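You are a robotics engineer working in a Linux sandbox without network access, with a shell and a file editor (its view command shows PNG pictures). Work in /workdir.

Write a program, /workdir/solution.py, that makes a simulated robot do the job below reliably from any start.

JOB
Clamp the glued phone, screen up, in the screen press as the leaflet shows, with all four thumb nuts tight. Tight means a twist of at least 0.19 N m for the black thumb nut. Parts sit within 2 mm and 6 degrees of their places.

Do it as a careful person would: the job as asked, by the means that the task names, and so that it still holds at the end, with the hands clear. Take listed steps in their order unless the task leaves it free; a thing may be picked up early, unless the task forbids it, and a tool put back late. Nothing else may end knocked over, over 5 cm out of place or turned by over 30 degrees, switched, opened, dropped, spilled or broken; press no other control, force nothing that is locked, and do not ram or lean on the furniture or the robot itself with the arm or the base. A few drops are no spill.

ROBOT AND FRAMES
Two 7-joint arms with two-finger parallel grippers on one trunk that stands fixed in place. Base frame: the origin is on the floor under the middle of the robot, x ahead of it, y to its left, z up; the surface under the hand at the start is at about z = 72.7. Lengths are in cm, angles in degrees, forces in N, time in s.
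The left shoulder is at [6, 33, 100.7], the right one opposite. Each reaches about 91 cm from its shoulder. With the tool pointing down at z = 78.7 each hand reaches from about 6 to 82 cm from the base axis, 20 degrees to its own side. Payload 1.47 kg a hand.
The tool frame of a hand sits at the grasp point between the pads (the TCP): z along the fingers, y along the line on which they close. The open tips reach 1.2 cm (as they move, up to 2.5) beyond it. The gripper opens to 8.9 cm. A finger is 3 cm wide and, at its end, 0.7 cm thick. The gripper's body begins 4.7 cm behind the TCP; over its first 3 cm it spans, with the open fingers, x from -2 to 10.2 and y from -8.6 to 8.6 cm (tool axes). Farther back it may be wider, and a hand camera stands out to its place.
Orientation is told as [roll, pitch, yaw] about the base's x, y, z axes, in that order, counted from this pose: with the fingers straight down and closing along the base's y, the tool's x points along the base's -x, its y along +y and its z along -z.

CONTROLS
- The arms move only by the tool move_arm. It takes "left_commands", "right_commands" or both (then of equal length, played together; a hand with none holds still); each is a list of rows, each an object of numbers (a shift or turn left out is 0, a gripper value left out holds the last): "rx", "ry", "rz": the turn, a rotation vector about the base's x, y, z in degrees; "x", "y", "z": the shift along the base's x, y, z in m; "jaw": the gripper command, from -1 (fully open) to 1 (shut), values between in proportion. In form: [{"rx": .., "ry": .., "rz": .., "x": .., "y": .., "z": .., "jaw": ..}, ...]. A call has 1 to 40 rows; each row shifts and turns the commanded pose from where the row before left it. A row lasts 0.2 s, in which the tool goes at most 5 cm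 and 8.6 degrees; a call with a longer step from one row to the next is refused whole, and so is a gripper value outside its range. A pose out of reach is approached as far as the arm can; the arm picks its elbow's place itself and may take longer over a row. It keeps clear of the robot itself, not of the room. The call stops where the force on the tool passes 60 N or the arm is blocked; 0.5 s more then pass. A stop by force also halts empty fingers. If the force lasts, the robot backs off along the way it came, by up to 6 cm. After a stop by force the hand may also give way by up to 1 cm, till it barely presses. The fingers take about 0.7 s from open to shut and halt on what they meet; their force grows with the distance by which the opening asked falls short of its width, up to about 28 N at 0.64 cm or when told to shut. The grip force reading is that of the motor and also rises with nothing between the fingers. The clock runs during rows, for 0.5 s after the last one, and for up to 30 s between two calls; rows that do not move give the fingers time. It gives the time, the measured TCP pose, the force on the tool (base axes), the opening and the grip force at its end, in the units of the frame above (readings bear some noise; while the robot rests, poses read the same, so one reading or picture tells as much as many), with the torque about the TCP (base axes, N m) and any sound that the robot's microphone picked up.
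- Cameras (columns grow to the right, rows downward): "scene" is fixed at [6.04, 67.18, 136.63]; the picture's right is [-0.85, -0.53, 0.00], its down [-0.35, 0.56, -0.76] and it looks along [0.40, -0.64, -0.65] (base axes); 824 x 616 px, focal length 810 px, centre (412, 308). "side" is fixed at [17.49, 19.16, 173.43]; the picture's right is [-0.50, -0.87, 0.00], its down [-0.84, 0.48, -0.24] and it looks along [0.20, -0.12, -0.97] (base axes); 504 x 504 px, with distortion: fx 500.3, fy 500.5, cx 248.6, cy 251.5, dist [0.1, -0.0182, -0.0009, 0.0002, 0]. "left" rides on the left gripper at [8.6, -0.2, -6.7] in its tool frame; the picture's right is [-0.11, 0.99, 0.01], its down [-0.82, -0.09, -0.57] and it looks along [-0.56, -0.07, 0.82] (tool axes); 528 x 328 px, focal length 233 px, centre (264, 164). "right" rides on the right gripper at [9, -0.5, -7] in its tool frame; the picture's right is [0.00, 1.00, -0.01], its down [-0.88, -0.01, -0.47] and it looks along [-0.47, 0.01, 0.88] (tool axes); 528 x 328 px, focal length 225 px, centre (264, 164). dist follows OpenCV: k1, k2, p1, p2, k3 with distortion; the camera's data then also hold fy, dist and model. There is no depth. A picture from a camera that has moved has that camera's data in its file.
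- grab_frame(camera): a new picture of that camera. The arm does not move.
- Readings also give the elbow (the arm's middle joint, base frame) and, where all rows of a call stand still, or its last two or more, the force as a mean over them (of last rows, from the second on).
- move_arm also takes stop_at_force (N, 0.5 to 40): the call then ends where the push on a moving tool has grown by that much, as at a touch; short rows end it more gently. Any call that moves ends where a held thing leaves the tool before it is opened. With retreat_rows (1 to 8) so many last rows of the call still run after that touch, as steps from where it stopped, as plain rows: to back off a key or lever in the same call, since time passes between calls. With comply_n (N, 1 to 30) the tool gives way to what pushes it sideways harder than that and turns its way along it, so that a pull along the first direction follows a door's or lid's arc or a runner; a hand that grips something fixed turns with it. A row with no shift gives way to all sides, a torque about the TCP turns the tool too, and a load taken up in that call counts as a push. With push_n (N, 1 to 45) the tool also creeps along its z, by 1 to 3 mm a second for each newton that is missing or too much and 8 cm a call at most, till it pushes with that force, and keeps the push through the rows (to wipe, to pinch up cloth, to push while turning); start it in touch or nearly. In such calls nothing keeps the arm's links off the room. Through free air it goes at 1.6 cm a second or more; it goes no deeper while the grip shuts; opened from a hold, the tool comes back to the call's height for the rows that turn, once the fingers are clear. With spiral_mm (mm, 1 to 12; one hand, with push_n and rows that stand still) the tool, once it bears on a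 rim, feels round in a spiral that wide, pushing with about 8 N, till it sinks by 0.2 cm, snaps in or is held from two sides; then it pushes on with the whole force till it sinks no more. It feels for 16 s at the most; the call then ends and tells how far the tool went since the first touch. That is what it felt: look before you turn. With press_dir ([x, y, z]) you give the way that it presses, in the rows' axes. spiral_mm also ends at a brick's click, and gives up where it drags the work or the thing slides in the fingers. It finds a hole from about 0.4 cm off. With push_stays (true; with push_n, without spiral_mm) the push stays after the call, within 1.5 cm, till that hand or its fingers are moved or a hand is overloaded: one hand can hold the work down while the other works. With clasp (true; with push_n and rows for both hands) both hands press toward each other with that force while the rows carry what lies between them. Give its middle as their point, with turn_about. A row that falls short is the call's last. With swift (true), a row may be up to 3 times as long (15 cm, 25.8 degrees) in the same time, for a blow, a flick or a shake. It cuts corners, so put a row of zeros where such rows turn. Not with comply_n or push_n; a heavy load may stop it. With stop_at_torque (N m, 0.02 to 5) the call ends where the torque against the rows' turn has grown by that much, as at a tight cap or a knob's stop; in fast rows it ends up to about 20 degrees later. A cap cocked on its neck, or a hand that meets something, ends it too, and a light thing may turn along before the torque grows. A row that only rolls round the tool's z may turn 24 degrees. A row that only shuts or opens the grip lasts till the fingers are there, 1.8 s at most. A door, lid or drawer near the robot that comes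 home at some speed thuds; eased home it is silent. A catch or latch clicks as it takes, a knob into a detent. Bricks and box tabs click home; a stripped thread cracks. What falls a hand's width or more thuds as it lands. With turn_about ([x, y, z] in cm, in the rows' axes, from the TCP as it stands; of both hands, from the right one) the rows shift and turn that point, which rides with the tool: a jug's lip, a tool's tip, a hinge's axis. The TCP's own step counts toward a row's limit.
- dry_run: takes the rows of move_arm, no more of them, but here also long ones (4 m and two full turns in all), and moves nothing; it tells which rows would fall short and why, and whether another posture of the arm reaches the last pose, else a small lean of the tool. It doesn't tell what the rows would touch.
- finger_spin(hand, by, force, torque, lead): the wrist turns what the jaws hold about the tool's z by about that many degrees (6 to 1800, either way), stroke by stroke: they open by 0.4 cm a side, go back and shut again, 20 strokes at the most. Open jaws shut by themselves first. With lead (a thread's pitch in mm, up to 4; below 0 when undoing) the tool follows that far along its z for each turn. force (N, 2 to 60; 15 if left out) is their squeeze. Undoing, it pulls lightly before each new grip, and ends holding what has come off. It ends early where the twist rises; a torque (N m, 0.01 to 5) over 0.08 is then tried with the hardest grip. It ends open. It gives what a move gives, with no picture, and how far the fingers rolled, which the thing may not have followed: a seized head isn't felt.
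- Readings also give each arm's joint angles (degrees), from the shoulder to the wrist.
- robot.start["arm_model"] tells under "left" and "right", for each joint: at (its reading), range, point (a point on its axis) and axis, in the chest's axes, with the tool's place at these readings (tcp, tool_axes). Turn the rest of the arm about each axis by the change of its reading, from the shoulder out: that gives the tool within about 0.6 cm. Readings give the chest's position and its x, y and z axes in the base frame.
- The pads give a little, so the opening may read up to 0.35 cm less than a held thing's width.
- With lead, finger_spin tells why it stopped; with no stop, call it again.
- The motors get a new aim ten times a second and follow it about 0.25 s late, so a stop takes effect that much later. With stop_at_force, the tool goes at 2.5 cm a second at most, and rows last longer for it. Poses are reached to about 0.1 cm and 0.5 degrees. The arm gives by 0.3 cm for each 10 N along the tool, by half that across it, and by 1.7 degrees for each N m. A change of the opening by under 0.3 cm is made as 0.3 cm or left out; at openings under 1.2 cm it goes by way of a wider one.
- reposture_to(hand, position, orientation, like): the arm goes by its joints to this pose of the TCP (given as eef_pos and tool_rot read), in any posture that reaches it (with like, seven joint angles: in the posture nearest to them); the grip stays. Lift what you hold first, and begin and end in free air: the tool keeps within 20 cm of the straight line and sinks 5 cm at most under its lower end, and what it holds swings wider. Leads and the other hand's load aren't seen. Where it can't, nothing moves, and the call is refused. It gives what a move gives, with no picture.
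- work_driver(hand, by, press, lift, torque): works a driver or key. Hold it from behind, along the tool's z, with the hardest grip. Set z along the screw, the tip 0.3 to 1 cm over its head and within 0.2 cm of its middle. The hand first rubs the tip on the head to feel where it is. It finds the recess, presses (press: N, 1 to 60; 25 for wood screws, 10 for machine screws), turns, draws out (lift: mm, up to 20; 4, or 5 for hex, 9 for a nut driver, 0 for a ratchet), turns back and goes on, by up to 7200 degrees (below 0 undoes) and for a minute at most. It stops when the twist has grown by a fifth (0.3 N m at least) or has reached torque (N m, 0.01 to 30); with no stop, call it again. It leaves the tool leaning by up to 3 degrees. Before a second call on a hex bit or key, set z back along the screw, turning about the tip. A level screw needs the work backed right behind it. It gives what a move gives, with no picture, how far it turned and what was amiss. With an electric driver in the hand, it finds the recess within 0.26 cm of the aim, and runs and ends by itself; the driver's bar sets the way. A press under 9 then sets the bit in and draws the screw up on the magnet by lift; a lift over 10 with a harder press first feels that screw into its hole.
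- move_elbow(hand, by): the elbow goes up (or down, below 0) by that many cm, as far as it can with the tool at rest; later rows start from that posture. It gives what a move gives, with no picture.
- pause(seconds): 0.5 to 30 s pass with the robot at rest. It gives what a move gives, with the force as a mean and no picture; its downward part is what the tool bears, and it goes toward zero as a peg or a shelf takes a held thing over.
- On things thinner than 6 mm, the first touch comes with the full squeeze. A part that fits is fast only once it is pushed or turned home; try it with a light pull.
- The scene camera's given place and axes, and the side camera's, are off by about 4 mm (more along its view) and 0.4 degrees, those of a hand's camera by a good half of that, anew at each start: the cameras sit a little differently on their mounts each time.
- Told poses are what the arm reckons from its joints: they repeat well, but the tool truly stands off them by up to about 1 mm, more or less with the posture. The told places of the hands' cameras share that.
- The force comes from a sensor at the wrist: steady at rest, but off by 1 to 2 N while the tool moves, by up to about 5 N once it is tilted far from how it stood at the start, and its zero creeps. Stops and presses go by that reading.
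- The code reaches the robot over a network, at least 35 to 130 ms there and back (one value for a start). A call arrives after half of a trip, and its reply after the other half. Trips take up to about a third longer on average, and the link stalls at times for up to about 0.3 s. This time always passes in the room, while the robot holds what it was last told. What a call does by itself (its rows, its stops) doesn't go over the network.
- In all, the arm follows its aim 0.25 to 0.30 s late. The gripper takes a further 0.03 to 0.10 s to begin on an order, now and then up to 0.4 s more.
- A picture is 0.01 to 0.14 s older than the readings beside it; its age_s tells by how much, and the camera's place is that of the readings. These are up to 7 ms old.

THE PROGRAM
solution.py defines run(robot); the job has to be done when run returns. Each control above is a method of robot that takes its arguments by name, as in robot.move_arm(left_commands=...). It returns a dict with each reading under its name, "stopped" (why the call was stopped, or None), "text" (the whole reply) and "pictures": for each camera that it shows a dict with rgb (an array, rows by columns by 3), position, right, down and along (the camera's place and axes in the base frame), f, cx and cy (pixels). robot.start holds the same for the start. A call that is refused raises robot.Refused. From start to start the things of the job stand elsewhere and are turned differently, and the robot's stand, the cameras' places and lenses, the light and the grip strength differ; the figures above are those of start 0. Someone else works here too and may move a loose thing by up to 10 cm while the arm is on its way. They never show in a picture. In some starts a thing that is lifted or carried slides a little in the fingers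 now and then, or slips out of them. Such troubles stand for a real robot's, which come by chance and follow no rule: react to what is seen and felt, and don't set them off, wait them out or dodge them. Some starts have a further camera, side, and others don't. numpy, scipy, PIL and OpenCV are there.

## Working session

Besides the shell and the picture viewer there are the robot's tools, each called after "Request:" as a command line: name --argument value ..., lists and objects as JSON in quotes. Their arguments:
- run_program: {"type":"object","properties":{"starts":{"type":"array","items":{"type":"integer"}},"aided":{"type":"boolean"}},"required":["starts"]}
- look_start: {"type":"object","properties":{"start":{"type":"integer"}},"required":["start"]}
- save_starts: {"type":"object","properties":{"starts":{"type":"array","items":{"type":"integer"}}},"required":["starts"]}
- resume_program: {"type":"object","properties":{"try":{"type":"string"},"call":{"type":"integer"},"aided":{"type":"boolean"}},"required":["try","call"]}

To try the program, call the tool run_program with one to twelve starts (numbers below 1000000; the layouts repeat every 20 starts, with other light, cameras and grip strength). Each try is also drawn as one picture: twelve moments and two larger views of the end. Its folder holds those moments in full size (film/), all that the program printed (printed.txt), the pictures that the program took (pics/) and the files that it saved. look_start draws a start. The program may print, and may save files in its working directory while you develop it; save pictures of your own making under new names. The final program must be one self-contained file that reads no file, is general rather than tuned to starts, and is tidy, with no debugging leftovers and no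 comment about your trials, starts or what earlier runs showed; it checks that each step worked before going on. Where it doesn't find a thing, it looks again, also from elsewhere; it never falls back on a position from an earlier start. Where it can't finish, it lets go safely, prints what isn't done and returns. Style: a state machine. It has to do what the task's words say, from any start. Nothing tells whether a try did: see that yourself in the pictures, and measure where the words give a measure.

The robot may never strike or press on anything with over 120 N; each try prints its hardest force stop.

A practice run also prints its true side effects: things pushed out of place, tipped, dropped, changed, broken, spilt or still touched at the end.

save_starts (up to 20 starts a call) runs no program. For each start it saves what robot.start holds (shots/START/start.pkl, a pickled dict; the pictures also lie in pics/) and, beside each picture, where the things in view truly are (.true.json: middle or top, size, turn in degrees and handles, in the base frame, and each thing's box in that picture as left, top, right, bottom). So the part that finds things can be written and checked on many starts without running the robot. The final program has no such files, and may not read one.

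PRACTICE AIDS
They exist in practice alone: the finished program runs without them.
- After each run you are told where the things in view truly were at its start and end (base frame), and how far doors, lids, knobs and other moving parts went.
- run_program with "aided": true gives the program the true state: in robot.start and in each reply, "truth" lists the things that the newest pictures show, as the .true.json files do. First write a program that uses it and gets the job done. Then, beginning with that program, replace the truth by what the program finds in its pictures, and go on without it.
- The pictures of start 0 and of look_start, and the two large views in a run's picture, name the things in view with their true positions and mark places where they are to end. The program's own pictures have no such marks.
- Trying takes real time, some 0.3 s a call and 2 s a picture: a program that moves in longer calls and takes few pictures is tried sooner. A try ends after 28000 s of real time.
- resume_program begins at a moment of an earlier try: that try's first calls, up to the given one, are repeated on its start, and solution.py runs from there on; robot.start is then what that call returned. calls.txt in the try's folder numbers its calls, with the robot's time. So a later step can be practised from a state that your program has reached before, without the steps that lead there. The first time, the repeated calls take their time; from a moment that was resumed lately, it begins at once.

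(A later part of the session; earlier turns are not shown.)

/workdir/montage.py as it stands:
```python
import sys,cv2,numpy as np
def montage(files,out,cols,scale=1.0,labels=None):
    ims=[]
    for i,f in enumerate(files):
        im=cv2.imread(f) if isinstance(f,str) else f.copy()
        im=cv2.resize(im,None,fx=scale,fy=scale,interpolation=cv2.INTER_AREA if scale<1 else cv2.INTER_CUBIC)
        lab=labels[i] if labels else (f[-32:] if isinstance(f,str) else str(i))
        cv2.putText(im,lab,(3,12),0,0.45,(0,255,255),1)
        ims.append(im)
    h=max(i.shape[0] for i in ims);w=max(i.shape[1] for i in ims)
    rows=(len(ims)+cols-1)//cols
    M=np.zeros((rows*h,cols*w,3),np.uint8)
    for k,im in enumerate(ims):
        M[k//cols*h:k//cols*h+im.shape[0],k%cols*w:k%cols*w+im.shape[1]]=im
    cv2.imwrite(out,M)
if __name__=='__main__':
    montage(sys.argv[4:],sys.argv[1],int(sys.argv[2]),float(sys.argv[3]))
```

```bash
cd /workdir; head -100 runs/005_start0/printed.txt | sed 's/, / /g; s/ None//' | cut -c1-175
```

```text
go left [ 30  42 105] -> [29.99 42.02 104.97] [-0.1 -0.2 0.0] F [-0.4 0.1 0.2] w 8.88 t 1.4
go right [46  1 92] -> [46.01 0.97 91.99] [-0.2 0.0 0.2] F [-0.2 0.3 0.4] w 8.88 t 2.7
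  t 3.8 [45.95 0.99 91.98] [-0.2 -0.1 0.2] [0.0 0.2 0.1] [-0.04 0.01 0.0] [32.9 13.1 8.2 108.7 -2.4 58.4 -138.1]
  t 4.9 [45.95 0.99 91.98] [-0.2 -0.1 0.2] [0.0 0.1 0.1] [-0.03 0.01 0.0] [32.9 13.1 8.2 108.7 -2.4 58.4 -138.1]
  t 6.0 [45.95 0.99 91.98] [-0.2 -0.1 0.2] [0.1 0.1 0.1] [-0.03 0.02 0.0] [32.9 13.1 8.2 108.7 -2.4 58.4 -138.1]
dx,dy 0.02
  t 6.9 [45.95 0.99 91.98] [-0.2 -0.1 0.2] [0.1 0.1 0.0] [-0.03 0.02 0.0] [32.9 13.1 8.2 108.7 -2.4 58.4 -138.1]
dx,dy 0.02
  t 7.7 [46.05 1.08 91.98] [-0.2 -0.1 0.2] [0.0 0.4 0.0] [-0.08 0.01 0.0] [32.9 13.3 8.2 108.5 -2.4 58.5 -138.1]
dx,dy 0.02
  t 8.6 [46.04 1.07 91.97] [-0.2 -0.1 0.2] [0.1 0.3 0.1] [-0.06 0.02 0.0] [32.9 13.3 8.2 108.5 -2.4 58.4 -138.1]
dx,dy 0.05
  t 9.4 [46.13 1.1 91.96] [-0.2 -0.1 0.2] [0.2 0.2 0.1] [-0.05 0.04 -0.01] [32.9 13.5 8.2 108.2 -2.5 58.5 -138.1]
dx,dy -0.05
  t 10.3 [46.04 1.04 91.98] [-0.2 -0.1 0.3] [0.2 0.3 0.0] [-0.05 0.04 -0.01] [32.8 13.3 8.2 108.5 -2.4 58.4 -138.1]
dx,dy -0.02
  t 11.2 [46.05 1.05 91.98] [-0.2 -0.1 0.2] [0.2 0.2 0.1] [-0.03 0.04 -0.02] [32.8 13.3 8.2 108.5 -2.4 58.5 -138.1]
dx,dy -0.02
  t 12.0 [46.05 1.05 91.98] [-0.2 -0.1 0.2] [0.2 0.2 0.1] [-0.04 0.05 0.0] [32.8 13.3 8.2 108.5 -2.4 58.5 -138.1]
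dx,dy 0.1
  t 12.9 [46.12 1.12 91.97] [-0.2 -0.1 0.2] [0.1 0.3 0.1] [-0.05 0.01 0.0] [32.8 13.5 8.2 108.2 -2.5 58.5 -138.1]
big
  t 14.5 [46.08 -10.94 91.98] [0.0 -0.1 0.1] [-0.1 0.1 0.1] [-0.02 -0.01 -0.01] [24.8 0.7 4.1 124.3 -0.1 54.9 -151.2]
  t 15.6 [46.08 -10.9 91.97] [0.0 -0.1 0.1] [-0.1 0.0 0.0] [-0.02 0.01 -0.01] [24.8 0.7 4.1 124.3 -0.1 54.9 -151.2]
smooth
  t 17.9 [46.07 1.07 91.95] [0.0 -0.1 0.2] [-0.1 0.0 0.0] [-0.02 -0.01 0.0] [31.4 13.3 9.8 108.6 -2.8 58.2 -137.8]
  t 19.0 [46.08 1.04 91.97] [0.0 -0.2 0.1] [-0.1 0.1 0.1] [-0.02 0.0 -0.01] [31.4 13.2 9.7 108.7 -2.7 58.2 -137.8]
  t 20.9 [48.73 0.53 88.8] [-0.2 0.1 19.9] [-0.3 0.1 -0.2] [-0.02 -0.04 0.0] [28.0 18.9 11.3 106.4 -4.6 55.3 -158.6]
  t 23.2 [55.36 1.47 86.6] [0.1 27.8 -0.2] [-0.1 0.0 0.0] [0.0 0.01 -0.03] [25.8 59.5 8.4 43.1 7.3 101.6 -148.2]
  t 25.4 [50.53 1.52 85.36] [0.1 0.2 0.1] [0.1 0.2 0.1] [-0.04 0.02 -0.01] [32.9 24.9 5.5 103.3 -2.7 52.1 -140.6]
  t 27.6 [50.96 1.78 89.03] [0.1 10.1 -29.8] [-0.2 0.1 -0.1] [-0.01 0.0 -0.01] [32.9 26.1 1.8 94.4 9.4 64.1 -120.1]
  t 29.7 [50.55 3.27 87.12] [0.0 0.0 -59.9] [-0.3 0.1 0.1] [-0.03 -0.04 -0.01] [42.8 25.4 -4.3 99.3 2.3 55.3 -82.4]
  t 32.3 [51.53 -2.42 86.51] [-0.2 28.0 -90.1] [-0.1 0.3 0.1] [-0.04 0.01 -0.01] [26.2 16.0 1.0 119.3 41.3 39.0 -94.2]
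  t 34.4 [51.47 2.54 85.31] [-0.1 -0.1 -90.2] [0.0 0.1 0.0] [-0.02 0.01 -0.03] [44.3 27.5 -7.3 99.5 4.2 53.4 -54.6]
  t 36.6 [51.79 1.97 89.09] [0.0 10.3 -120.0] [0.0 0.0 -0.1] [-0.01 0.0 -0.03] [47.6 18.7 -12.4 109.1 11.7 43.7 -31.7]
  t 38.8 [49.89 0.59 89.05] [-0.2 19.9 -149.9] [-0.1 0.0 -0.1] [0.0 0.0 0.0] [57.1 10.5 -19.4 125.4 1.7 24.9 7.1]
  t 40.9 [47.55 1.5 86.54] [0.3 27.9 180.0] [0.0 0.0 0.1] [-0.01 0.0 0.02] [81.1 14.5 -38.7 128.4 -28.4 22.7 69.7]
  t 42.9 [51.43 1.51 87.25] [0.0 9.9 -179.8] [-0.2 -0.1 -0.2] [0.0 -0.02 0.0] [60.8 21.4 -23.7 109.9 3.3 42.6 36.6]
  t 45.0 [49.86 2.4 88.97] [-0.1 20.1 149.7] [0.1 0.0 -0.2] [-0.01 0.02 -0.01] [75.7 22.3 -34.0 108.9 -9.7 47.2 80.9]
  t 47.2 [51.78 1.04 89.09] [0.0 9.9 120.2] [-0.2 0.3 -0.3] [-0.05 -0.03 -0.01] [68.1 28.3 -33.6 97.4 6.2 59.9 94.2]
  t 49.4 [51.5 0.44 85.29] [0.1 0.2 90.1] [0.0 0.2 0.1] [-0.02 0.0 -0.01] [67.4 30.1 -36.1 102.2 21.0 54.8 112.5]
  t 51.5 [50.5 -0.24 87.07] [-0.1 0.0 59.7] [-0.1 0.1 0.0] [-0.02 -0.01 -0.02] [73.4 27.8 -42.5 104.6 22.2 56.2 141.8]
  t 55.5 [50.12 1.98 90.94] [-0.2 20.0 159.9] [0.0 0.2 -0.3] [-0.04 -0.01 -0.02] [76.2 18.0 -35.0 111.7 -10.7 44.6 70.4]
  t 59.5 [51.26 0.7 94.87] [0.4 19.9 -99.9] [0.0 0.2 -0.1] [-0.03 0.01 -0.01] [47.0 10.3 -15.5 112.4 24.0 46.2 -62.9]
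  t 62.0 [54.01 -13.01 85.34] [-0.1 0.3 -90.2] [0.0 0.3 0.0] [-0.06 0.02 -0.02] [44.3 18.8 -23.4 114.4 10.2 48.7 -74.5]
  t 64.2 [54.04 -17.97 84.54] [0.0 27.9 -89.8] [-0.1 0.4 0.0] [-0.05 0.01 -0.02] [24.3 15.6 -17.0 122.2 45.1 48.6 -114.5]
  t 67.9 [58.02 -14.0 84.58] [0.1 27.9 0.0] [0.0 0.0 0.1] [0.0 0.03 -0.02] [20.5 47.5 -6.4 66.6 11.8 93.3 -167.2]
  t 70.1 [52.92 -14.01 85.33] [-0.2 0.1 -0.2] [0.1 0.2 0.1] [-0.04 0.03 -0.02] [32.7 15.4 -11.1 117.7 3.8 47.4 -160.5]
  t 73.9 [38.07 -13.08 84.32] [0.3 0.1 -89.6] [0.1 0.2 0.0] [-0.04 0.02 -0.02] [40.9 -6.0 -9.1 146.3 -1.7 39.3 -57.2]
  t 76.0 [38.0 -17.89 83.58] [-0.1 27.8 -90.0] [-0.2 0.4 0.0] [-0.05 -0.01 -0.03] [47.3 -12.8 -33.4 156.3 38.2 33.3 -108.0]
  t 79.8 [41.97 -14.1 83.61] [-0.1 27.9 -0.3] [-0.1 0.2 0.2] [-0.03 0.0 -0.02] [49.7 21.0 -30.0 114.8 19.8 75.1 -170.7]
  t 82.0 [37.0 -14.0 84.3] [-0.1 0.3 0.1] [-0.2 -0.1 -0.2] [0.01 -0.03 -0.02] [58.4 -9.1 -27.3 148.4 -6.4 40.1 -143.8]
go right [51.5  1.5 83. ] -> [51.52 1.44 82.89] [-0.2 0.0 0.1] F [-0.3 0.3 0.1] w 0.0 t 83.9
go right [51.5  1.5 78.5] -> [51.53 1.53 78.6] [0.0 -0.1 0.1] F [0.5 0.2 0.2] w 0.0 t 85.0
  t 88.7 [51.51 1.5 77.31] [0.0 -0.1 0.1] [0.1 0.4 0.3] [-0.05 0.02 -0.01] [54.7 35.7 -19.6 103.4 16.4 43.6 -153.5] stopped in row 16 (right hand): the force on the tool chang
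0.0
  t 89.8 [51.51 1.5 77.31] [0.0 -0.1 0.1] [0.1 0.3 0.1] [-0.05 0.02 -0.01] [54.7 35.7 -19.6 103.5 16.4 43.5 -153.5]
  t 91.3 [51.46 1.49 77.8] [0.0 -0.1 0.1] [0.2 0.1 -0.3] [-0.03 0.03 -0.01] [54.8 35.1 -19.7 103.5 16.1 44.1 -153.3]
go right [51.5  1.5 83. ] -> [51.52 1.51 82.98] [0.0 -0.2 0.1] F [0.1 0.0 -0.4] w 2.2 t 92.3
go right [51.5  1.5 78.5] -> [51.52 1.64 78.54] [0.3 0.3 -0.3] F [0.1 0.6 0.4] w 2.2 t 93.4
  t 96.9 [51.54 1.55 77.43] [0.2 0.3 -0.4] [-0.3 0.1 0.6] [-0.07 -0.02 -0.01] [54.2 35.7 -19.2 103.1 16.5 44.1 -153.3] stopped in row 14 (right hand): the force on the tool ch
2.2
  t 98.0 [51.55 1.57 77.43] [0.3 0.3 -0.4] [-0.2 0.3 0.2] [-0.06 -0.02 -0.01] [54.1 35.7 -19.2 103.1 16.6 44.1 -153.4]
  t 99.4 [51.52 1.56 77.95] [0.3 0.3 -0.4] [0.0 0.1 -0.3] [-0.02 0.01 -0.01] [54.2 35.0 -19.3 103.1 16.3 44.6 -153.2]
go right [51.5  1.5 83. ] -> [51.47 1.48 82.94] [0.0 -0.1 0.2] F [-0.4 0.0 -0.3] w 4.4 t 100.5
go right [51.5  1.5 78.5] -> [51.53 1.47 78.54] [0.0 -0.1 0.2] F [0.0 0.4 0.0] w 4.4 t 101.5
  t 105.1 [51.55 1.51 77.25] [-0.1 0.0 0.2] [0.0 0.1 0.4] [-0.04 -0.03 0.0] [54.1 35.8 -19.0 103.2 15.9 43.6 -153.4] stopped in row 15 (right hand): the force on the tool chan
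4.4
  t 106.2 [51.55 1.51 77.26] [0.0 0.0 0.2] [0.0 0.0 0.1] [-0.02 0.0 -0.01] [54.1 35.7 -19.0 103.3 15.9 43.6 -153.4]
  t 107.7 [51.54 1.51 77.75] [0.0 0.0 0.2] [0.0 0.0 -0.1] [-0.01 0.0 -0.01] [54.1 35.1 -19.1 103.3 15.6 44.1 -153.2]
go right [51.5  1.5 83. ] -> [51.48 1.45 82.96] [-0.1 0.1 -0.2] F [0.1 0.2 -0.1] w 0.0 t 109.3
go right [51.5  1.5 78.5] -> [51.53 1.46 78.56] [0.0 -0.1 -0.2] F [0.2 -0.3 0.2] w 0.0 t 110.4
  t 112.7 [51.5 1.52 77.32] [0.0 0.0 -0.1] [-0.3 0.2 0.5] [-0.04 -0.01 0.0] [54.1 35.6 -19.0 103.4 15.9 43.6 -153.0] stopped in row 8 (right hand): the force on the tool chang
0.0
  t 113.7 [51.51 1.52 77.32] [0.0 0.0 -0.1] [-0.1 0.3 0.2] [-0.05 -0.01 -0.02] [54.1 35.6 -19.0 103.4 15.9 43.6 -153.0]
go right [51.5  1.5 83. ] -> [51.49 1.51 83.04] [0.1 -0.2 -0.2] F [-0.2 -0.1 0.0] w 6.72 t 114.8
go right [51.5  1.5 78.5] -> [51.54 1.51 78.53] [-0.1 0.2 0.3] F [0.4 -0.2 0.6] w 6.72 t 115.9
  t 118.5 [51.5 1.5 76.82] [-0.1 0.2 0.3] [-0.1 0.1 0.4] [-0.04 -0.02 -0.01] [53.5 36.2 -18.4 103.1 15.7 43.4 -153.4] stopped in row 10 (right hand): the force on the tool cha
6.72
  t 119.6 [51.5 1.51 76.83] [-0.1 0.2 0.3] [0.0 0.0 0.2] [-0.04 -0.02 -0.01] [53.5 36.2 -18.3 103.1 15.7 43.4 -153.4]
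go right [51.5  1.5 83. ] -> [51.5 1.46 82.98] [0.0 -0.1 -0.2] F [-0.2 0.2 -0.3] w 8.88 t 120.6
go right [51.5  1.5 78.5] -> [51.54 1.53 78.57] [0.1 0.0 0.3] F [-0.1 -0.2 0.2] w 8.88 t 122.0
  t 125.4 [51.52 1.52 76.11] [0.0 0.0 0.3] [0.0 0.1 0.3] [-0.03 -0.02 0.0] [53.1 36.9 -17.8 103.3 15.8 42.3 -153.4] stopped in row 14 (right hand): the force on the tool chang
8.88
  t 126.5 [51.52 1.52 76.12] [0.0 0.0 0.3] [0.0 0.2 0.2] [-0.03 -0.01 0.0] [53.0 36.9 -17.7 103.3 15.8 42.3 -153.5]
go right [51.5  1.5 90. ] -> [51.45 1.46 89.9] [0.1 -0.2 -0.2] F [0.1 0.2 -0.3] w 8.88 t 128.0
go right [ 30 -40 105] -> [30.01 -39.99 105.03] [-0.2 0.1 -60.1] F [0.1 0.1 0.0] w 8.88 t 131.4
  t 136.0 [48.56 1.5 88.78] [0.0 0.0 0.0] [-0.1 0.0 0.2] [0.01 -0.01 0.0] [-79.4 -68.7 86.1 104.8 68.4 88.1 175.4]
  t 137.5 [52.52 1.49 87.42] [0.1 16.7 -0.3] [-0.4 0.1 0.1] [-0.02 -0.06 0.01] [-106.1 -86.2 74.9 77.2 88.1 122.2 175.3]
  t 138.4 [52.52 1.49 87.42] [0.0 16.7 -0.3] [-0.2 0.1 0.3] [-0.02 -0.05 0.01] [-106.1 -86.2 74.9 77.2 88.1 122.2 175.3]
  t 139.4 [52.52 1.49 87.42] [0.1 16.7 -0.3] [-0.2 -0.1 0.2] [0.02 -0.03 0.01] [-106.1 -86.2 74.9 77.2 88.1 122.2 175.3]
  t 140.4 [52.52 1.49 87.42] [0.1 16.7 -0.3] [-0.2 0.2 0.0] [-0.02 -0.02 0.01] [-106.1 -86.2 74.9 77.2 88.1 122.2 175.3]
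  t 141.3 [52.52 1.49 87.42] [0.1 16.7 -0.3] [-0.4 -0.1 0.2] [0.01 -0.06 0.0] [-106.1 -86.2 74.9 77.2 88.1 122.2 175.3]
  t 142.3 [52.52 1.49 87.42] [0.1 16.7 -0.3] [-0.2 0.2 0.1] [-0.02 -0.03 0.01] [-106.1 -86.2 74.9 77.2 88.1 122.2 175.3]
  t 143.3 [52.52 1.49 87.42] [0.0 16.7 -0.3] [-0.1 0.1 0.3] [-0.02 -0.02 0.01] [-106.1 -86.2 74.9 77.2 88.1 122.2 175.3]
  t 148.4 [48.1 1.49 86.62] [1.4 27.9 -165.2] [-0.2 0.2 0.0] [-0.02 -0.03 -0.02] [-59.6 -90.4 83.5 123.1 82.3 68.1 12.3]
  t 150.4 [49.86 0.56 88.98] [0.0 19.9 -150.0] [0.0 0.1 -0.1] [0.0 0.0 -0.01] [-71.0 -84.4 80.3 108.6 71.8 79.9 29.6]
  t 152.6 [51.82 2.0 89.09] [0.1 10.0 -120.1] [0.0 0.1 0.2] [-0.01 0.0 -0.01] [-83.7 -79.5 81.2 97.5 70.0 91.7 56.5]
  t 154.7 [51.52 2.48 85.37] [0.0 -0.1 -89.9] [0.0 0.3 0.3] [-0.04 0.0 -0.01] [-85.9 -79.1 84.6 101.6 78.3 93.0 81.8]
  t 158.7 [50.5 1.73 94.79] [0.2 20.3 170.3] [-0.2 0.0 -0.1] [0.0 -0.02 -0.02] [-68.7 -75.4 75.8 115.9 76.8 76.6 -17.6]
```

```bash
cd /workdir; cat > ba.py <<'E'
import numpy as np, cv2, pickle, glob, sys, time
from scipy.spatial.transform import Rotation as Rot
from scipy.optimize import least_squares
def load(f):
    d=pickle.load(open(f,'rb')); (h,p),=d['pictures'].items()
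    return dict(h=h,rgb=p['rgb'],C=np.array(p['position']),R=np.array([p['right'],p['down'],p['along']]).T,f=p['f'],c=np.array([p['cx'],p['cy']]),last=d['last'],name=f)
def corr(v,x):
    R=v['R']@Rot.from_rotvec(x[3:6],degrees=True).as_matrix(); C=v['C']+v['R']@x[:3]
    return C,R,v['f']*(1+(x[6] if len(x)>6 else 0)/100)
def rays(v,uv,x):
    C,R,f=corr(v,x)
    c=v['c']-0.5+(x[7:9] if len(x)>8 else 0)
    n=(uv-c)/f
    if len(x)>9: n=n*(1+x[9]/100*(n**2).sum(1))[:,None]
    d=np.c_[n,np.ones(len(uv))]@R.T
    return C,d/np.linalg.norm(d,axis=1)[:,None]
def epi(va,vb,a,b,x):
    Ca,da=rays(va,a,x);Cb,db=rays(vb,b,x)
    n=np.cross(da,db);nn=np.linalg.norm(n,axis=1);n/=nn[:,None]
    t=Cb-Ca
    sa=np.einsum('ij,ij->i',np.cross(t,db),n)/nn; sb=np.einsum('ij,ij->i',np.cross(t,da),n)/nn
    return (n@t)/np.hypot(sa,sb)*va['f'],sa,sb
def calib(V):
    sift=cv2.SIFT_create(contrastThreshold=0.03,enable_precise_upscale=True)
    for v in V:
        k,d=sift.detectAndCompute(cv2.cvtColor(v['rgb'],cv2.COLOR_RGB2GRAY),None); v['k']=np.array([q.pt for q in k]);v['d']=d
    bf=cv2.BFMatcher();P=[]
    for i in range(len(V)):
        for j in range(i):
            if np.linalg.norm(V[i]['C']-V[j]['C'])<2: continue
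            m=[a for a,b in bf.knnMatch(V[i]['d'],V[j]['d'],k=2) if a.distance<0.75*b.distance]
            if len(m)<3: continue
            a=V[i]['k'][[q.queryIdx for q in m]];b=V[j]['k'][[q.trainIdx for q in m]]
            e,sa,sb=epi(V[i],V[j],a,b,np.zeros(6)); ok=(abs(e)<6)&(sa>13)&(sb>13)&(sa<70)&(sb<70)
            if ok.sum()>2: P.append((i,j,a[ok],b[ok]))
    out=None
    for n in (6,7,9,10):
        f=lambda x:np.concatenate([epi(V[i],V[j],a,b,x)[0] for i,j,a,b in P])
        r=least_squares(f,np.zeros(n),loss='cauchy',f_scale=0.3)
        e=f(r.x); sd=np.sqrt(np.diag(np.linalg.inv(r.jac.T@r.jac)))*0.3
        print(n,len(e),'med',np.median(abs(f(np.zeros(n)))).round(3),np.median(abs(e)).round(3),r.x.round(3),sd.round(3))
        if n==6: out=r.x
    return out
if __name__=='__main__':
    D='runs/005_start0/'
    X={}
    X['right']=calib([load(f) for f in sorted(glob.glob(D+'r??.pkl'))])
    X['left']=calib([load(f) for k,f in enumerate(sorted(glob.glob(D+'l??.pkl'))) if not 2<=k<=7])
    pickle.dump(X,open('tmp/cal0.pkl','wb'))
E
time python3 ba.py
```

```text
6 4224 med 0.459 0.324 [-0.051 -0.012  0.202 -0.054 -0.011  0.301] [0.008 0.008 0.016 0.015 0.016 0.025]
7 4224 med 0.459 0.327 [-0.053 -0.022  0.173 -0.077 -0.006  0.282  0.224] [0.008 0.009 0.022 0.019 0.016 0.027 0.107]
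9 4224 med 0.459 0.324 [ 0.011  0.008  0.198 -0.102  0.011  0.22   0.189  0.749  0.389] [0.011 0.013 0.022 0.023 0.016 0.027 0.106 0.09  0.175]
10 4224 med 0.459 0.316 [ 0.013  0.005  0.341 -0.076  0.002  0.197 -0.022  0.717  0.229  0.478] [0.011 0.013 0.039 0.023 0.015 0.027 0.115 0.09  0.178 0.11 ]
6 1485 med 0.533 0.22 [ 0.088  0.104  0.141 -0.001 -0.09  -0.101] [0.01  0.012 0.013 0.025 0.021 0.013]
7 1485 med 0.533 0.219 [ 0.092  0.086  0.061 -0.046 -0.102 -0.095  0.407] [0.01  0.013 0.03  0.029 0.021 0.013 0.139]
9 1485 med 0.533 0.216 [ 0.061  0.078  0.076 -0.029 -0.144 -0.082  0.329 -0.499 -0.202] [0.015 0.016 0.031 0.039 0.026 0.013 0.144 0.179 0.226]
10 1485 med 0.533 0.215 [ 0.064  0.082  0.07  -0.019 -0.149 -0.084  0.306 -0.501 -0.188 -0.088] [0.015 0.016 0.031 0.04  0.026 0.013 0.146 0.179 0.226 0.074]
real	0m13.166s
user	0m19.032s
sys	0m0.356s
```

```bash
cd /workdir; cat > crops.py <<'E'
from ba import *
from montage import montage
X=pickle.load(open('tmp/cal0.pkl','rb'))
V=[load(f) for f in sorted(glob.glob('runs/005_start0/[rl]??.pkl'))+sorted(glob.glob('runs/004_start0/a?.pkl'))]
V=[v for v in V if v['name'][-7:-4] not in ('l02','l03','l04','l05','l06','l07')]
def proj(v,P):
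    C,R,f=corr(v,X[v['h']]); q=(np.atleast_2d(P)-C)@R
    return q[:,:2]/q[:,2:]*f+v['c']-0.5,q[:,2]
def look(v,P,size,n=220):
    C,R,f=corr(v,X[v['h']]); a=np.array(P)-C; a/=np.linalg.norm(a); r=np.cross(a,[0,0,1.]);r/=np.linalg.norm(r); d=np.cross(a,r)
    g=np.linspace(-size,size,n); G=np.array(P)+g[None,:,None]*r+g[:,None,None]*d
    uv=proj(v,G.reshape(-1,3))[0].reshape(n,n,2).astype(np.float32)
    return cv2.remap(v['rgb'][...,::-1],uv[...,0],uv[...,1],cv2.INTER_CUBIC)
if __name__=='__main__':
  ims=[];L=[]
  for P,size in [([46.2,-3,77.3],2.6),([57,-3,77.3],2.6),([44.3,1.5,74.9],1.0),([40.8,18.8,74.8],1.7),([35.5,20.7,74.4],1.7),([42,-9.9,74.5],1.7),([33.8,-11.4,74.2],2)]:
    c=[]
    for v in V:
        uv,z=proj(v,P)
        if 15<uv[0,0]<513 and 15<uv[0,1]<270 and z[0]>0: c.append((z[0],v['name'],v))
    c.sort()
    for z,n,v in c[:8]: ims.append(look(v,P,size));L.append(n[-7:-4]+' %.0f'%z)
    for k in range(8-len(c[:8])): ims.append(ims[-1]*0);L.append('')
  montage(ims,'tmp/a.png',8,1,L)
E
python3 crops.py
```

```text
(no output)
```

View /workdir/tmp/a.png

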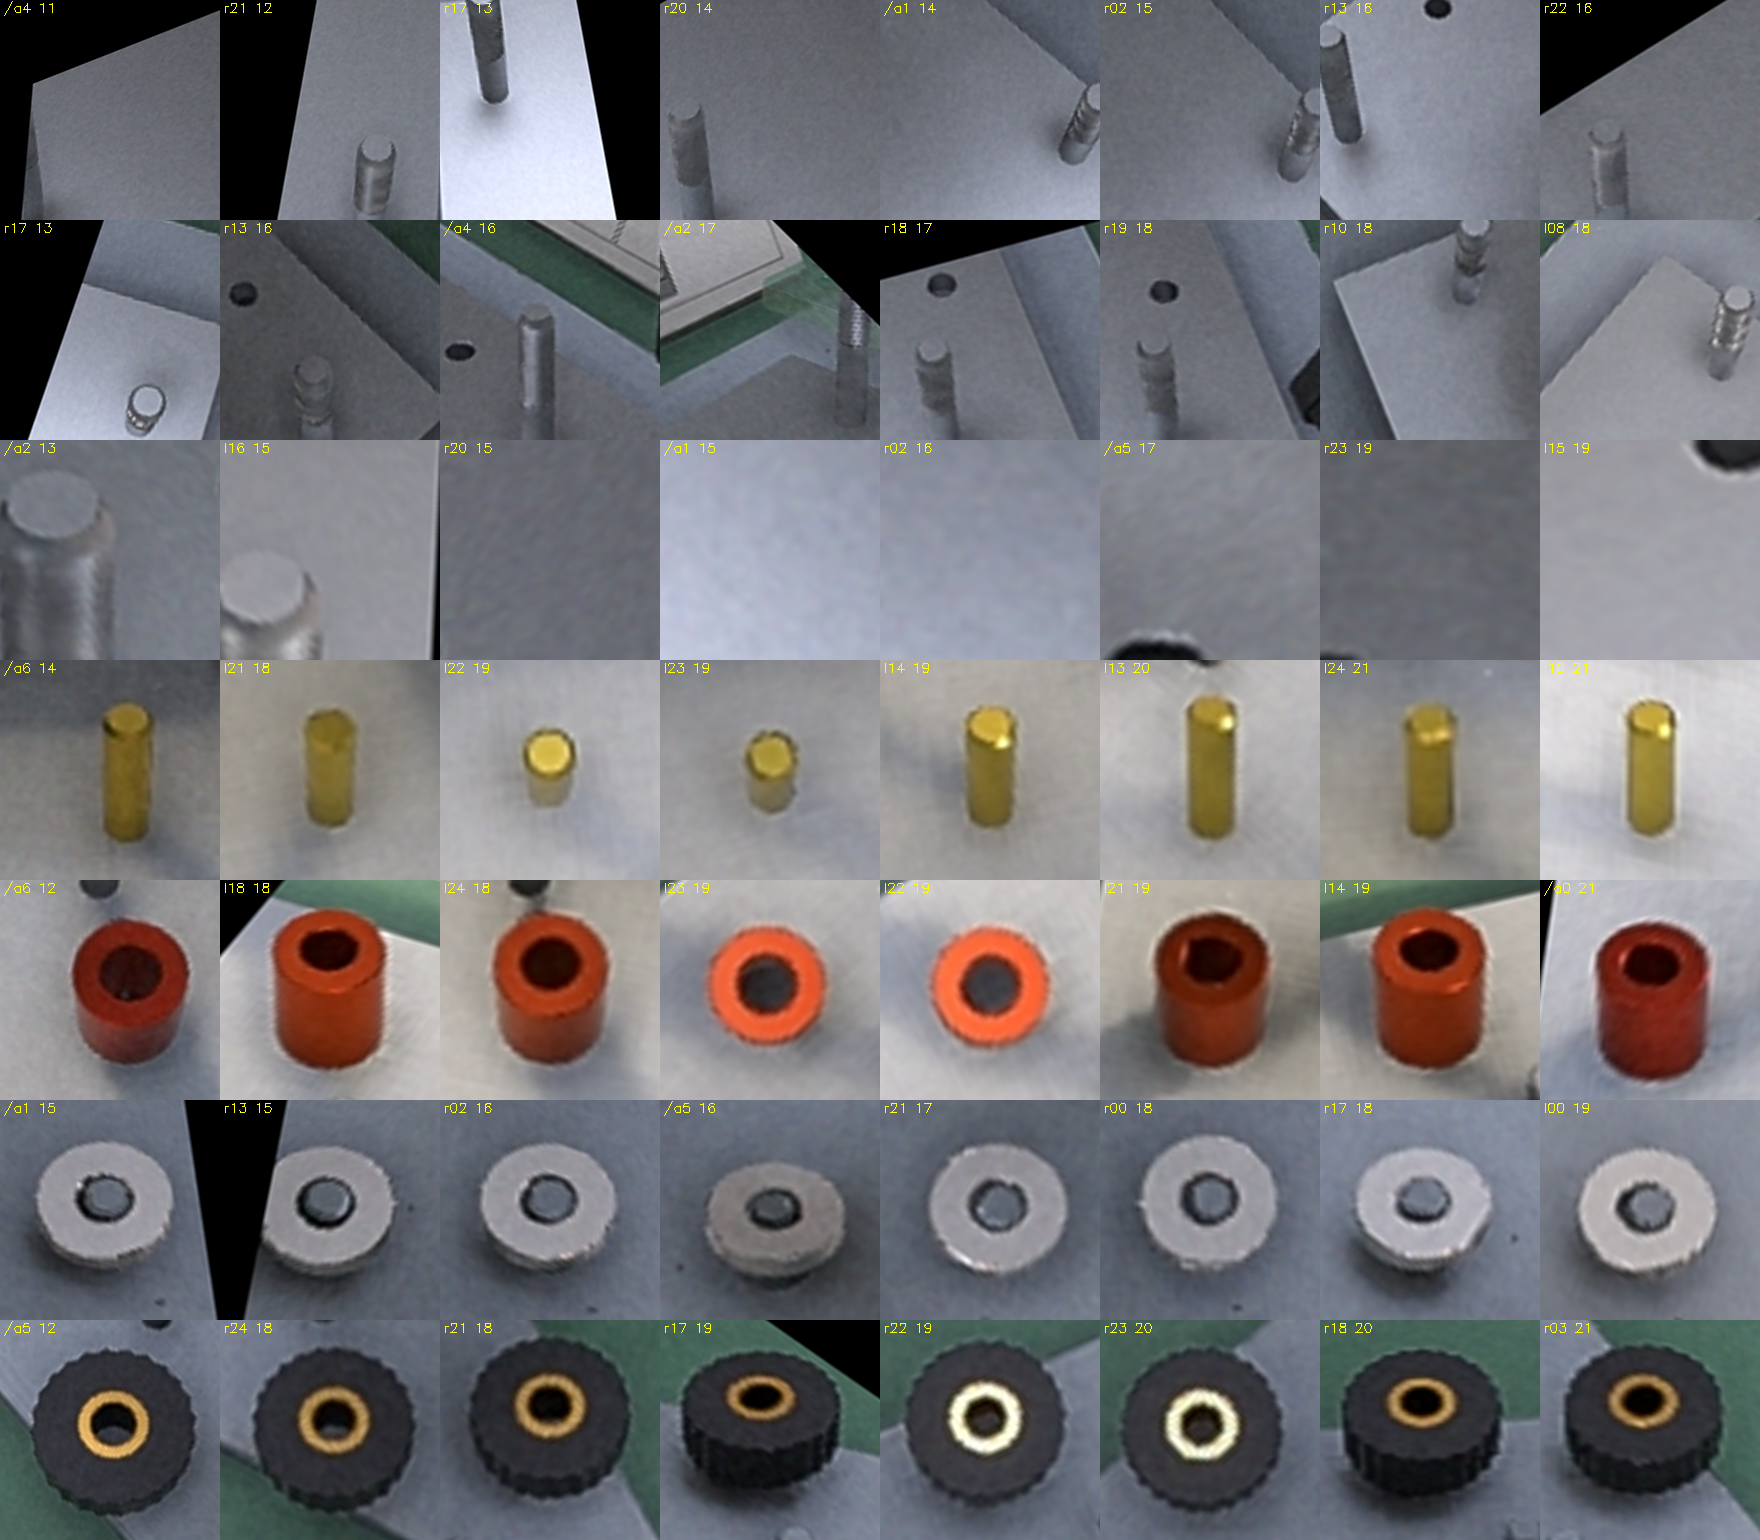

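```bash
cd /workdir; cat > ortho.py <<'E'
from crops import *
def ortho(v,x0,x1,y0,y1,z,res=25,grid=True):
    xs=np.arange(x1,x0,-1/res);ys=np.arange(y1,y0,-1/res)
    G=np.stack(np.broadcast_arrays(xs[:,None],ys[None,:],z),-1)
    uv=proj(v,G.reshape(-1,3))[0].reshape(len(xs),len(ys),2).astype(np.float32)
    im=cv2.remap(np.ascontiguousarray(v['rgb'][...,::-1]),uv[...,0],uv[...,1],cv2.INTER_CUBIC)
    st=1 if res>20 else 2
    for x in range(int(np.ceil(x0)),int(x1)+1,st):
        for y in range(int(np.ceil(y0)),int(y1)+1,st):
            cv2.circle(im,(int(round((y1-y)*res)),int(round((x1-x)*res))),1,(0,255,255),-1)
        cv2.putText(im,str(x),(0,int((x1-x)*res)+4),0,0.35,(0,0,255),1)
    for y in range(int(np.ceil(y0)),int(y1)+1,st): cv2.putText(im,str(y),(int((y1-y)*res)-8,len(xs)-4),0,0.35,(0,0,255),1)
    return im
N={v['name'][-7:-4]:v for v in V}
if __name__=='__main__':
  a=[ortho(N['r02'],41,63,-8,10,74.91),ortho(N['l14'],41,63,9,27,74.6),ortho(N['l19'],41,63,18,36,74.9),ortho(N['/a4'],42,64,-24,-6,75)]
  montage(a,'tmp/a.png',4)
  v=load('runs/004_start0/j-1.pkl')
  A=cv2.imread('tmp/a.png');B=ortho(v,28,68,-44,46,73.5,20)
  cv2.imwrite('tmp/a.png',np.vstack([A,B]))
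E
python3 ortho.py
```

```text
(no output)
```

View /workdir/tmp/a.png

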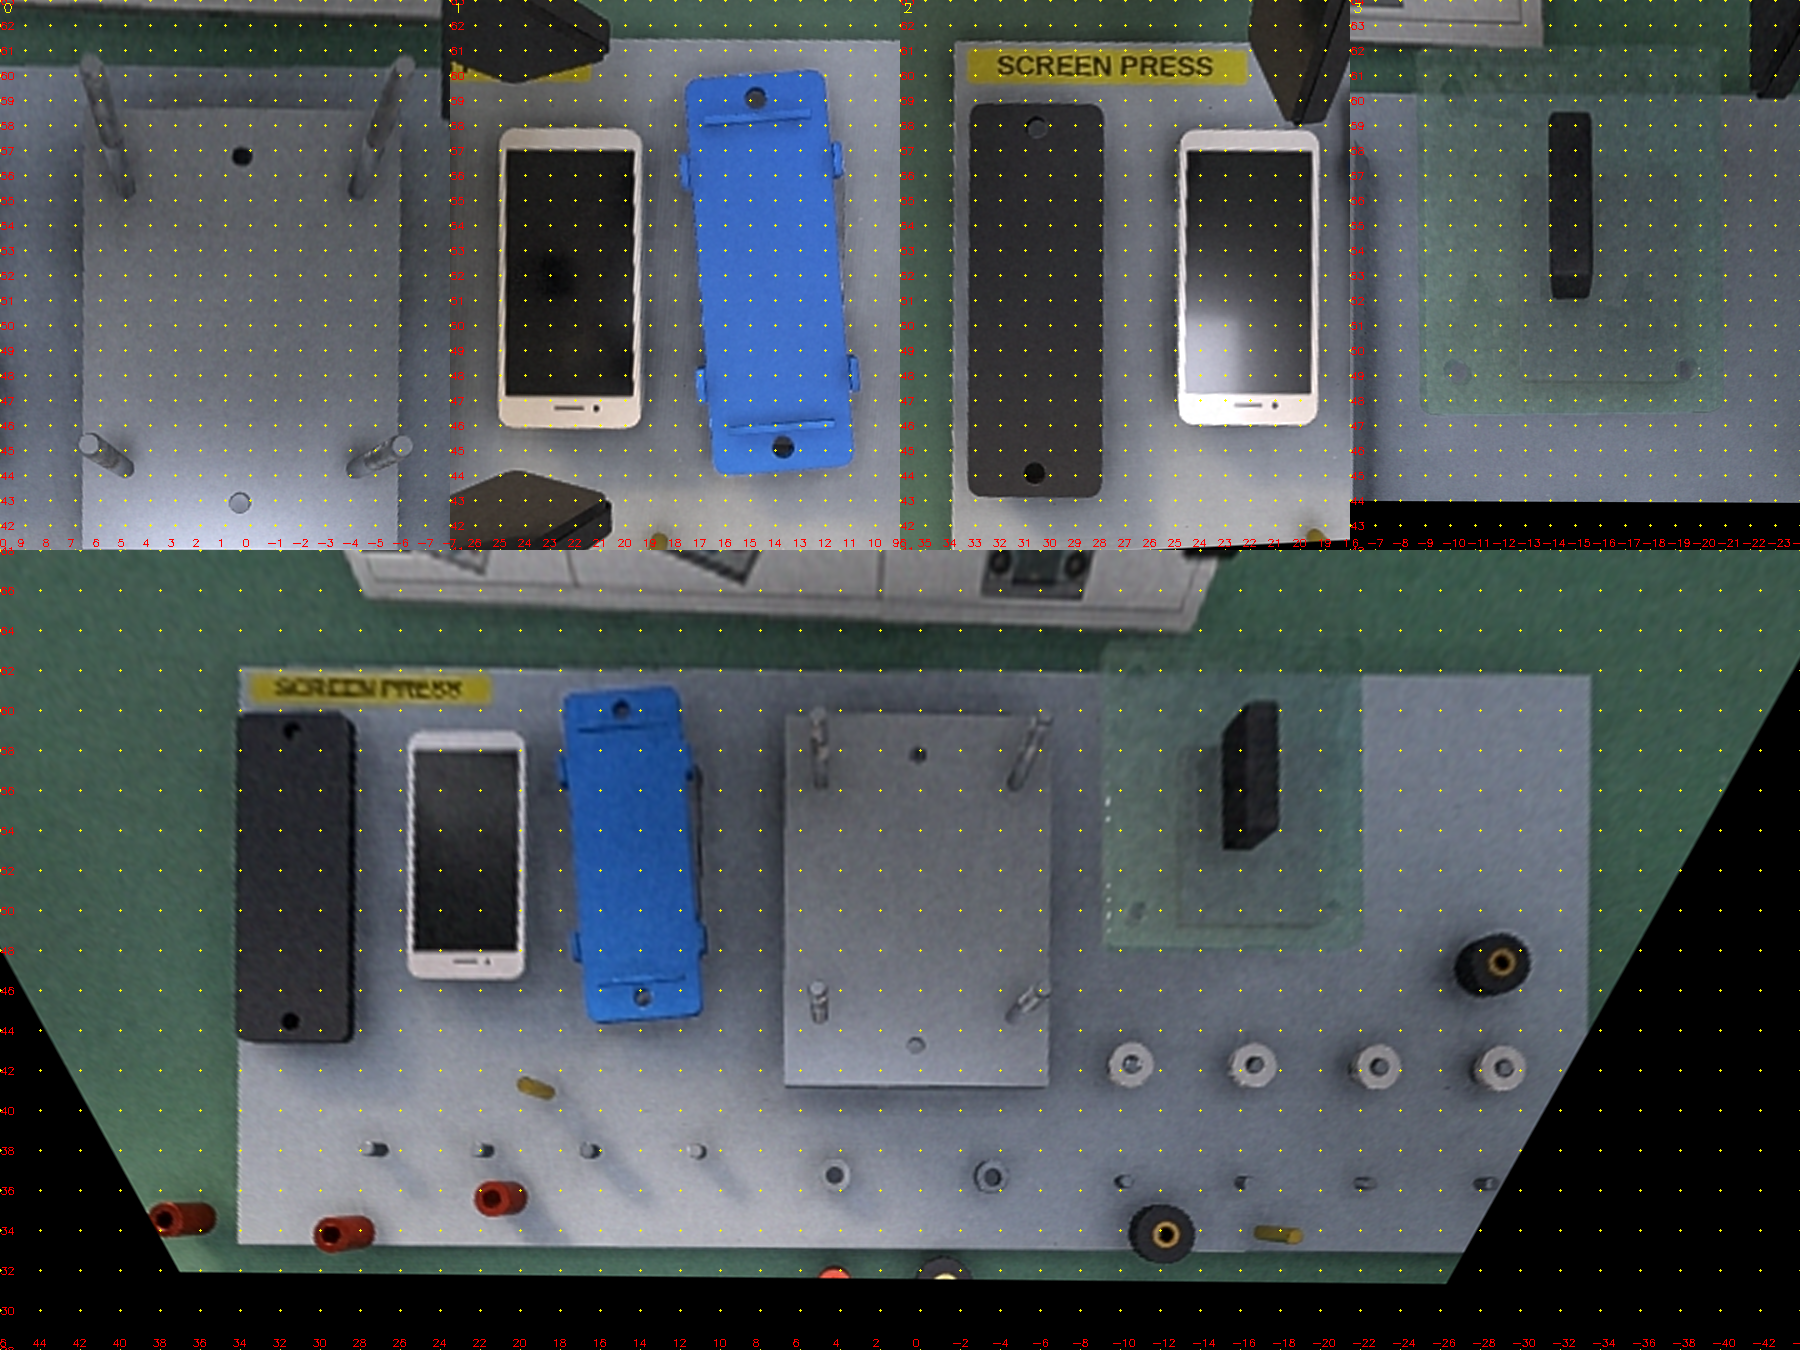

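```bash
cd /workdir; cat > meas.py <<'E'
from crops import *
from scipy.ndimage import map_coordinates
for v in V:
    v['im']=cv2.GaussianBlur(v['rgb'].astype(np.float32),(0,0),0.6)
def circ(x,y,z,r,n=24):
    a=np.arange(n)*2*np.pi/n; return np.c_[x+r*np.cos(a),y+r*np.sin(a),z+0*a,-np.sin(a),np.cos(a),0*a]
def seg(a,b,n=20):
    a=np.array(a,float);b=np.array(b,float);t=(np.arange(n)+.5)/n; d=(b-a)/np.linalg.norm(b-a)
    return np.c_[a+t[:,None]*(b-a),np.tile(d,(n,1))]
def rect(hx,hy,z,m=0.1,cx=0,n=20):
    return np.vstack([seg([cx-hx+m,s*hy,z],[cx+hx-m,s*hy,z],n) for s in(-1,1)]+[seg([cx+s*hx,-hy+m,z],[cx+s*hx,hy-m,z],n) for s in(-1,1)])
def sil(c,x,y,r,z0,z1,n=8):
    d=c[:2]-[x,y];D=np.linalg.norm(d);a=np.arctan2(d[1],d[0]);b=np.arccos(min(r/D,.99))
    return np.vstack([seg([x+r*np.cos(a+s*b),y+r*np.sin(a+s*b),z0],[x+r*np.cos(a+s*b),y+r*np.sin(a+s*b),z1],n) for s in(-1,1)])
def arc(c,x,y,z,r,far=False,n=10,w=1.2):
    d=c[:2]-[x,y];a=np.arctan2(d[1],d[0])+np.linspace(-w,w,n)+(np.pi if far else 0)
    return np.c_[x+r*np.cos(a),y+r*np.sin(a),z+0*a,-np.sin(a),np.cos(a),0*a]
def fit(name,model,P,maxd=27,fix=(),show=None,sig=(3,2,1.5,1,1,.8,.8)):
    keys=[k for k in P if k not in fix]
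    def pts(v,x):
        p=dict(P,**dict(zip(keys,x))); R=Rot.from_euler('z',p.get('yaw',0),degrees=True).as_matrix(); t=np.array([p['x'],p['y'],p['z']])
        C=corr(v,X[v['h']])[0]; E=model(type('P',(),p),R.T@(C-t))
        return E[:,:3]@R.T+t,E[:,3:]@R.T
    x=np.array([P[k] for k in keys],float)
    vs=[]
    for v in V:
        uv,z=proj(v,[P['x'],P['y'],P['z']])
        if 30<uv[0,0]<498 and 20<uv[0,1]<215 and 0<z[0]<maxd: vs.append(v)
    off=np.zeros((len(vs),2))
    for s in sig:
        M=[]
        for v,o in zip(vs,off):
            Q,T=pts(v,x);uv=proj(v,Q)[0];t=proj(v,Q+T*.01)[0]-uv;uv=uv+o;t/=np.linalg.norm(t,axis=1)[:,None];n=np.c_[-t[:,1],t[:,0]]
            d=np.arange(-6,6.01,.25);G=uv[:,None]+d[None,:,None]*n[:,None]
            pr=sum(cv2.remap(v['im'],*(G+k*t[:,None]).astype(np.float32).transpose(2,0,1),cv2.INTER_CUBIC) for k in(-1,0,1))/3
            g=np.linalg.norm(pr[:,4:]-pr[:,:-4],axis=2);d=d[2:-2]
            pk=np.zeros_like(g);pk[:,1:-1]=(g[:,1:-1]>=g[:,2:])&(g[:,1:-1]>=g[:,:-2])
            k=np.clip(np.argmax(pk*g*np.exp(-d**2/2/s**2),1),1,len(d)-2);i=np.arange(len(k))
            a,b,c=g[i,k-1],g[i,k],g[i,k+1];dd=d[k]+.25*.5*(a-c)/np.minimum(a-2*b+c,-1e-6)
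            w=np.clip((b-4)/15,0,1)*(uv[:,0]>4)*(uv[:,0]<523)*(uv[:,1]>4)*(uv[:,1]<222)*(abs(dd)<3*s)
            M.append((uv+n*np.clip(dd,-6,6)[:,None],n,w))
        def f(y):
            O=y[len(keys):].reshape(-1,2)
            return np.concatenate([((proj(v,pts(v,y[:len(keys)])[0])[0]+o-m)*n).sum(1)*w for v,o,(m,n,w) in zip(vs,O,M)]+[O.ravel()*0.4])
        y=np.r_[x,off.ravel()]
        r0=f(y);J=np.zeros((len(r0),len(y)))
        for j in range(len(keys)): J[:,j]=(f(y+np.eye(len(y))[j]*1e-4)-r0)/1e-4
        a=0
        for j,(m,n,w) in enumerate(M): J[a:a+len(w),len(keys)+2*j:len(keys)+2*j+2]=n*w[:,None];a+=len(w)
        J[a:,len(keys):]=np.eye(2*len(vs))*.4
        dy=np.zeros(len(y))
        for it in range(6):
            W=1/(1+((r0+J@dy)/(0.3*s))**2);W[a:]=1
            dy=-np.linalg.solve(J.T@(J*W[:,None])+1e-3*np.eye(len(y)),J.T@(W*r0))
        y+=dy;x=y[:len(keys)];off=y[len(keys):].reshape(-1,2)
    e=f(y)[:a]
    print(name,len(vs),'res %.2f off %.2f'%(np.median(abs(e[e!=0])),off.std()),' '.join('%s=%.3f'%q for q in zip(keys,x)))
    if show:
        ims=[]
        for v,o in list(zip(vs,off))[:show]:
            uv=proj(v,pts(v,x)[0])[0]+o;lo=np.maximum(uv.min(0)-8,0).astype(int);hi=(uv.max(0)+8).astype(int);c=v['rgb'][lo[1]:hi[1],lo[0]:hi[0],::-1];k=600/max(c.shape)
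            im=cv2.resize(c,None,fx=k,fy=k,interpolation=cv2.INTER_CUBIC)
            for q in (uv-lo+.5)*k: cv2.circle(im,(int(q[0]),int(q[1])),1,(0,255,255),-1)
            ims.append(im)
        montage(ims,'tmp/%s.png'%name,3)
    return dict(P,**dict(zip(keys,x)))
S4=[(1,1),(1,-1),(-1,1),(-1,-1)]
if __name__=='__main__':
  fit('base',lambda p,c:np.vstack([rect(p.hx,p.hy,0),circ(p.h1,0,0,p.hr),circ(-p.h2,0,0,p.hr)]+[circ(a*p.sx,b*p.sy,p.sh,p.tr) for a,b in S4]+[sil(c,a*p.sx,b*p.sy,p.sr,.1,1.8) for a,b in S4]+[sil(c,a*p.sx,b*p.sy,p.sr2,2.2,p.sh-.2) for a,b in S4]),
    dict(x=49.85,y=.2,z=74.9,yaw=-.2,hx=8.95,hy=6.3,h1=6.95,h2=6.95,hr=.43,sx=5.7,sy=4.65,sh=3.9,tr=.29,sr=.39,sr2=.39),show=6)
  fit('dowel',lambda p,c:np.vstack([sil(c,0,0,p.r,.2,p.h-.3),arc(c,0,0,p.h,p.tr,True),arc(c,0,0,0.1,p.r)]),dict(x=40.8,y=18.8,z=73.5,r=.39,h=2.6,tr=.3))
  fit('sleeve',lambda p,c:np.vstack([sil(c,0,0,p.r,.2,p.h-.2),circ(0,0,p.h,p.r),circ(0,0,p.h,p.ri),arc(c,0,0,0,p.r)]),dict(x=35.5,y=20.7,z=73.5,r=.87,h=1.9,ri=.48))
  fit('washer',lambda p,c:np.vstack([arc(c,0,0,0,p.r,True,20,1.9),circ(0,0,0,p.ri),arc(c,0,0,-p.h,p.r)]),dict(x=41.9,y=-15.8,z=74.7,r=1.05,h=.4,ri=.46))
  fit('nut',lambda p,c:np.vstack([arc(c,0,0,0,p.r,True,30,1.5),circ(0,0,0,p.ri),circ(0,0,0,p.rb),arc(c,0,0,-p.h,p.r,n=20)]),dict(x=33.8,y=-11.4,z=74.9,r=1.42,h=1.1,ri=.36,rb=.62),show=6)
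  fit('mould',lambda p,c:np.vstack([rect(p.hx,p.hy,0,.8),circ(p.h1,0,0,p.hr),circ(-p.h2,0,0,p.hr)]),dict(x=52.1,y=14.2,z=74.7,yaw=4,hx=7.95,hy=2.8,h1=6.95,h2=6.95,hr=.45),show=6)
  fit('pad',lambda p,c:np.vstack([rect(p.hx,p.hy,0,.8),circ(p.h1,0,0,p.hr),circ(-p.h2,0,0,p.hr)]),dict(x=51,y=30.6,z=74.9,yaw=0,hx=7.95,hy=2.7,h1=6.95,h2=6.95,hr=.45))
  fit('phone',lambda p,c:np.vstack([rect(p.hx,p.hy,0,.8),rect(p.sx,p.sy,0,.1,p.cx)]),dict(x=51.9,y=22,z=75.0,yaw=0,hx=5.9,hy=2.8,sx=4.9,sy=2.55,cx=.2))
  fit('plate',lambda p,c:np.vstack([rect(p.hx,p.hy,0,.8),rect(p.gx,p.gy,p.gh,.1)]+[circ(a*p.sx,b*p.sy,0,p.hr) for a,b in S4]),dict(x=54.8,y=-14.7,z=75.0,yaw=0,hx=7.35,hy=6.1,sx=5.7,sy=4.65,hr=.48,gx=2.8,gy=.72,gh=2.2),show=6)
  fit('tray',lambda p,c:rect(p.hx,p.hy,0,n=60),dict(x=47.5,y=.3,z=73.5,yaw=-.2,hx=14.45,hy=33.8),maxd=50)
E
time python3 meas.py; python3 montage.py tmp/a.png 1 1 tmp/mould.png; python3 montage.py tmp/b.png 1 0.8 tmp/plate.png tmp/nut.png
```

```text
base 29 res 0.17 off 0.78 x=49.866 y=0.434 z=74.693 yaw=-0.306 hx=8.925 hy=6.395 h1=6.993 h2=6.990 hr=0.403 sx=5.636 sy=4.662 sh=4.639 tr=0.275 sr=0.379 sr2=0.384
dowel 14 res 0.07 off 1.00 x=40.790 y=18.723 z=73.405 r=0.369 h=2.468 tr=0.396
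sleeve 11 res 0.15 off 0.94 x=35.522 y=20.685 z=73.481 r=0.843 h=1.810 ri=0.426
washer 14 res 0.14 off 0.73 x=41.955 y=-15.940 z=74.625 r=1.037 h=0.052 ri=0.447
nut 9 res 0.12 off 0.60 x=33.771 y=-11.532 z=74.942 r=1.395 h=0.948 ri=0.382 rb=0.607
mould 26 res 0.18 off 0.78 x=52.121 y=14.160 z=74.660 yaw=4.386 hx=7.912 hy=2.798 h1=6.962 h2=6.959 hr=0.424
pad 7 res 0.13 off 0.56 x=50.987 y=30.614 z=74.746 yaw=-0.257 hx=7.936 hy=2.707 h1=6.985 h2=6.953 hr=0.428
phone 21 res 0.12 off 0.93 x=51.882 y=22.030 z=74.976 yaw=-0.262 hx=5.863 hy=2.767 sx=4.835 sy=2.506 cx=0.204
plate 21 res 0.13 off 0.83 x=54.926 y=-14.757 z=74.961 yaw=0.463 hx=7.360 hy=6.121 sx=5.617 sy=4.661 hr=0.454 gx=2.869 gy=0.712 gh=2.058
tray 33 res 0.10 off 0.78 x=47.480 y=0.645 z=73.498 yaw=-0.308 hx=14.388 hy=33.963
real	0m6.924s
user	0m10.187s
sys	0m0.191s
```

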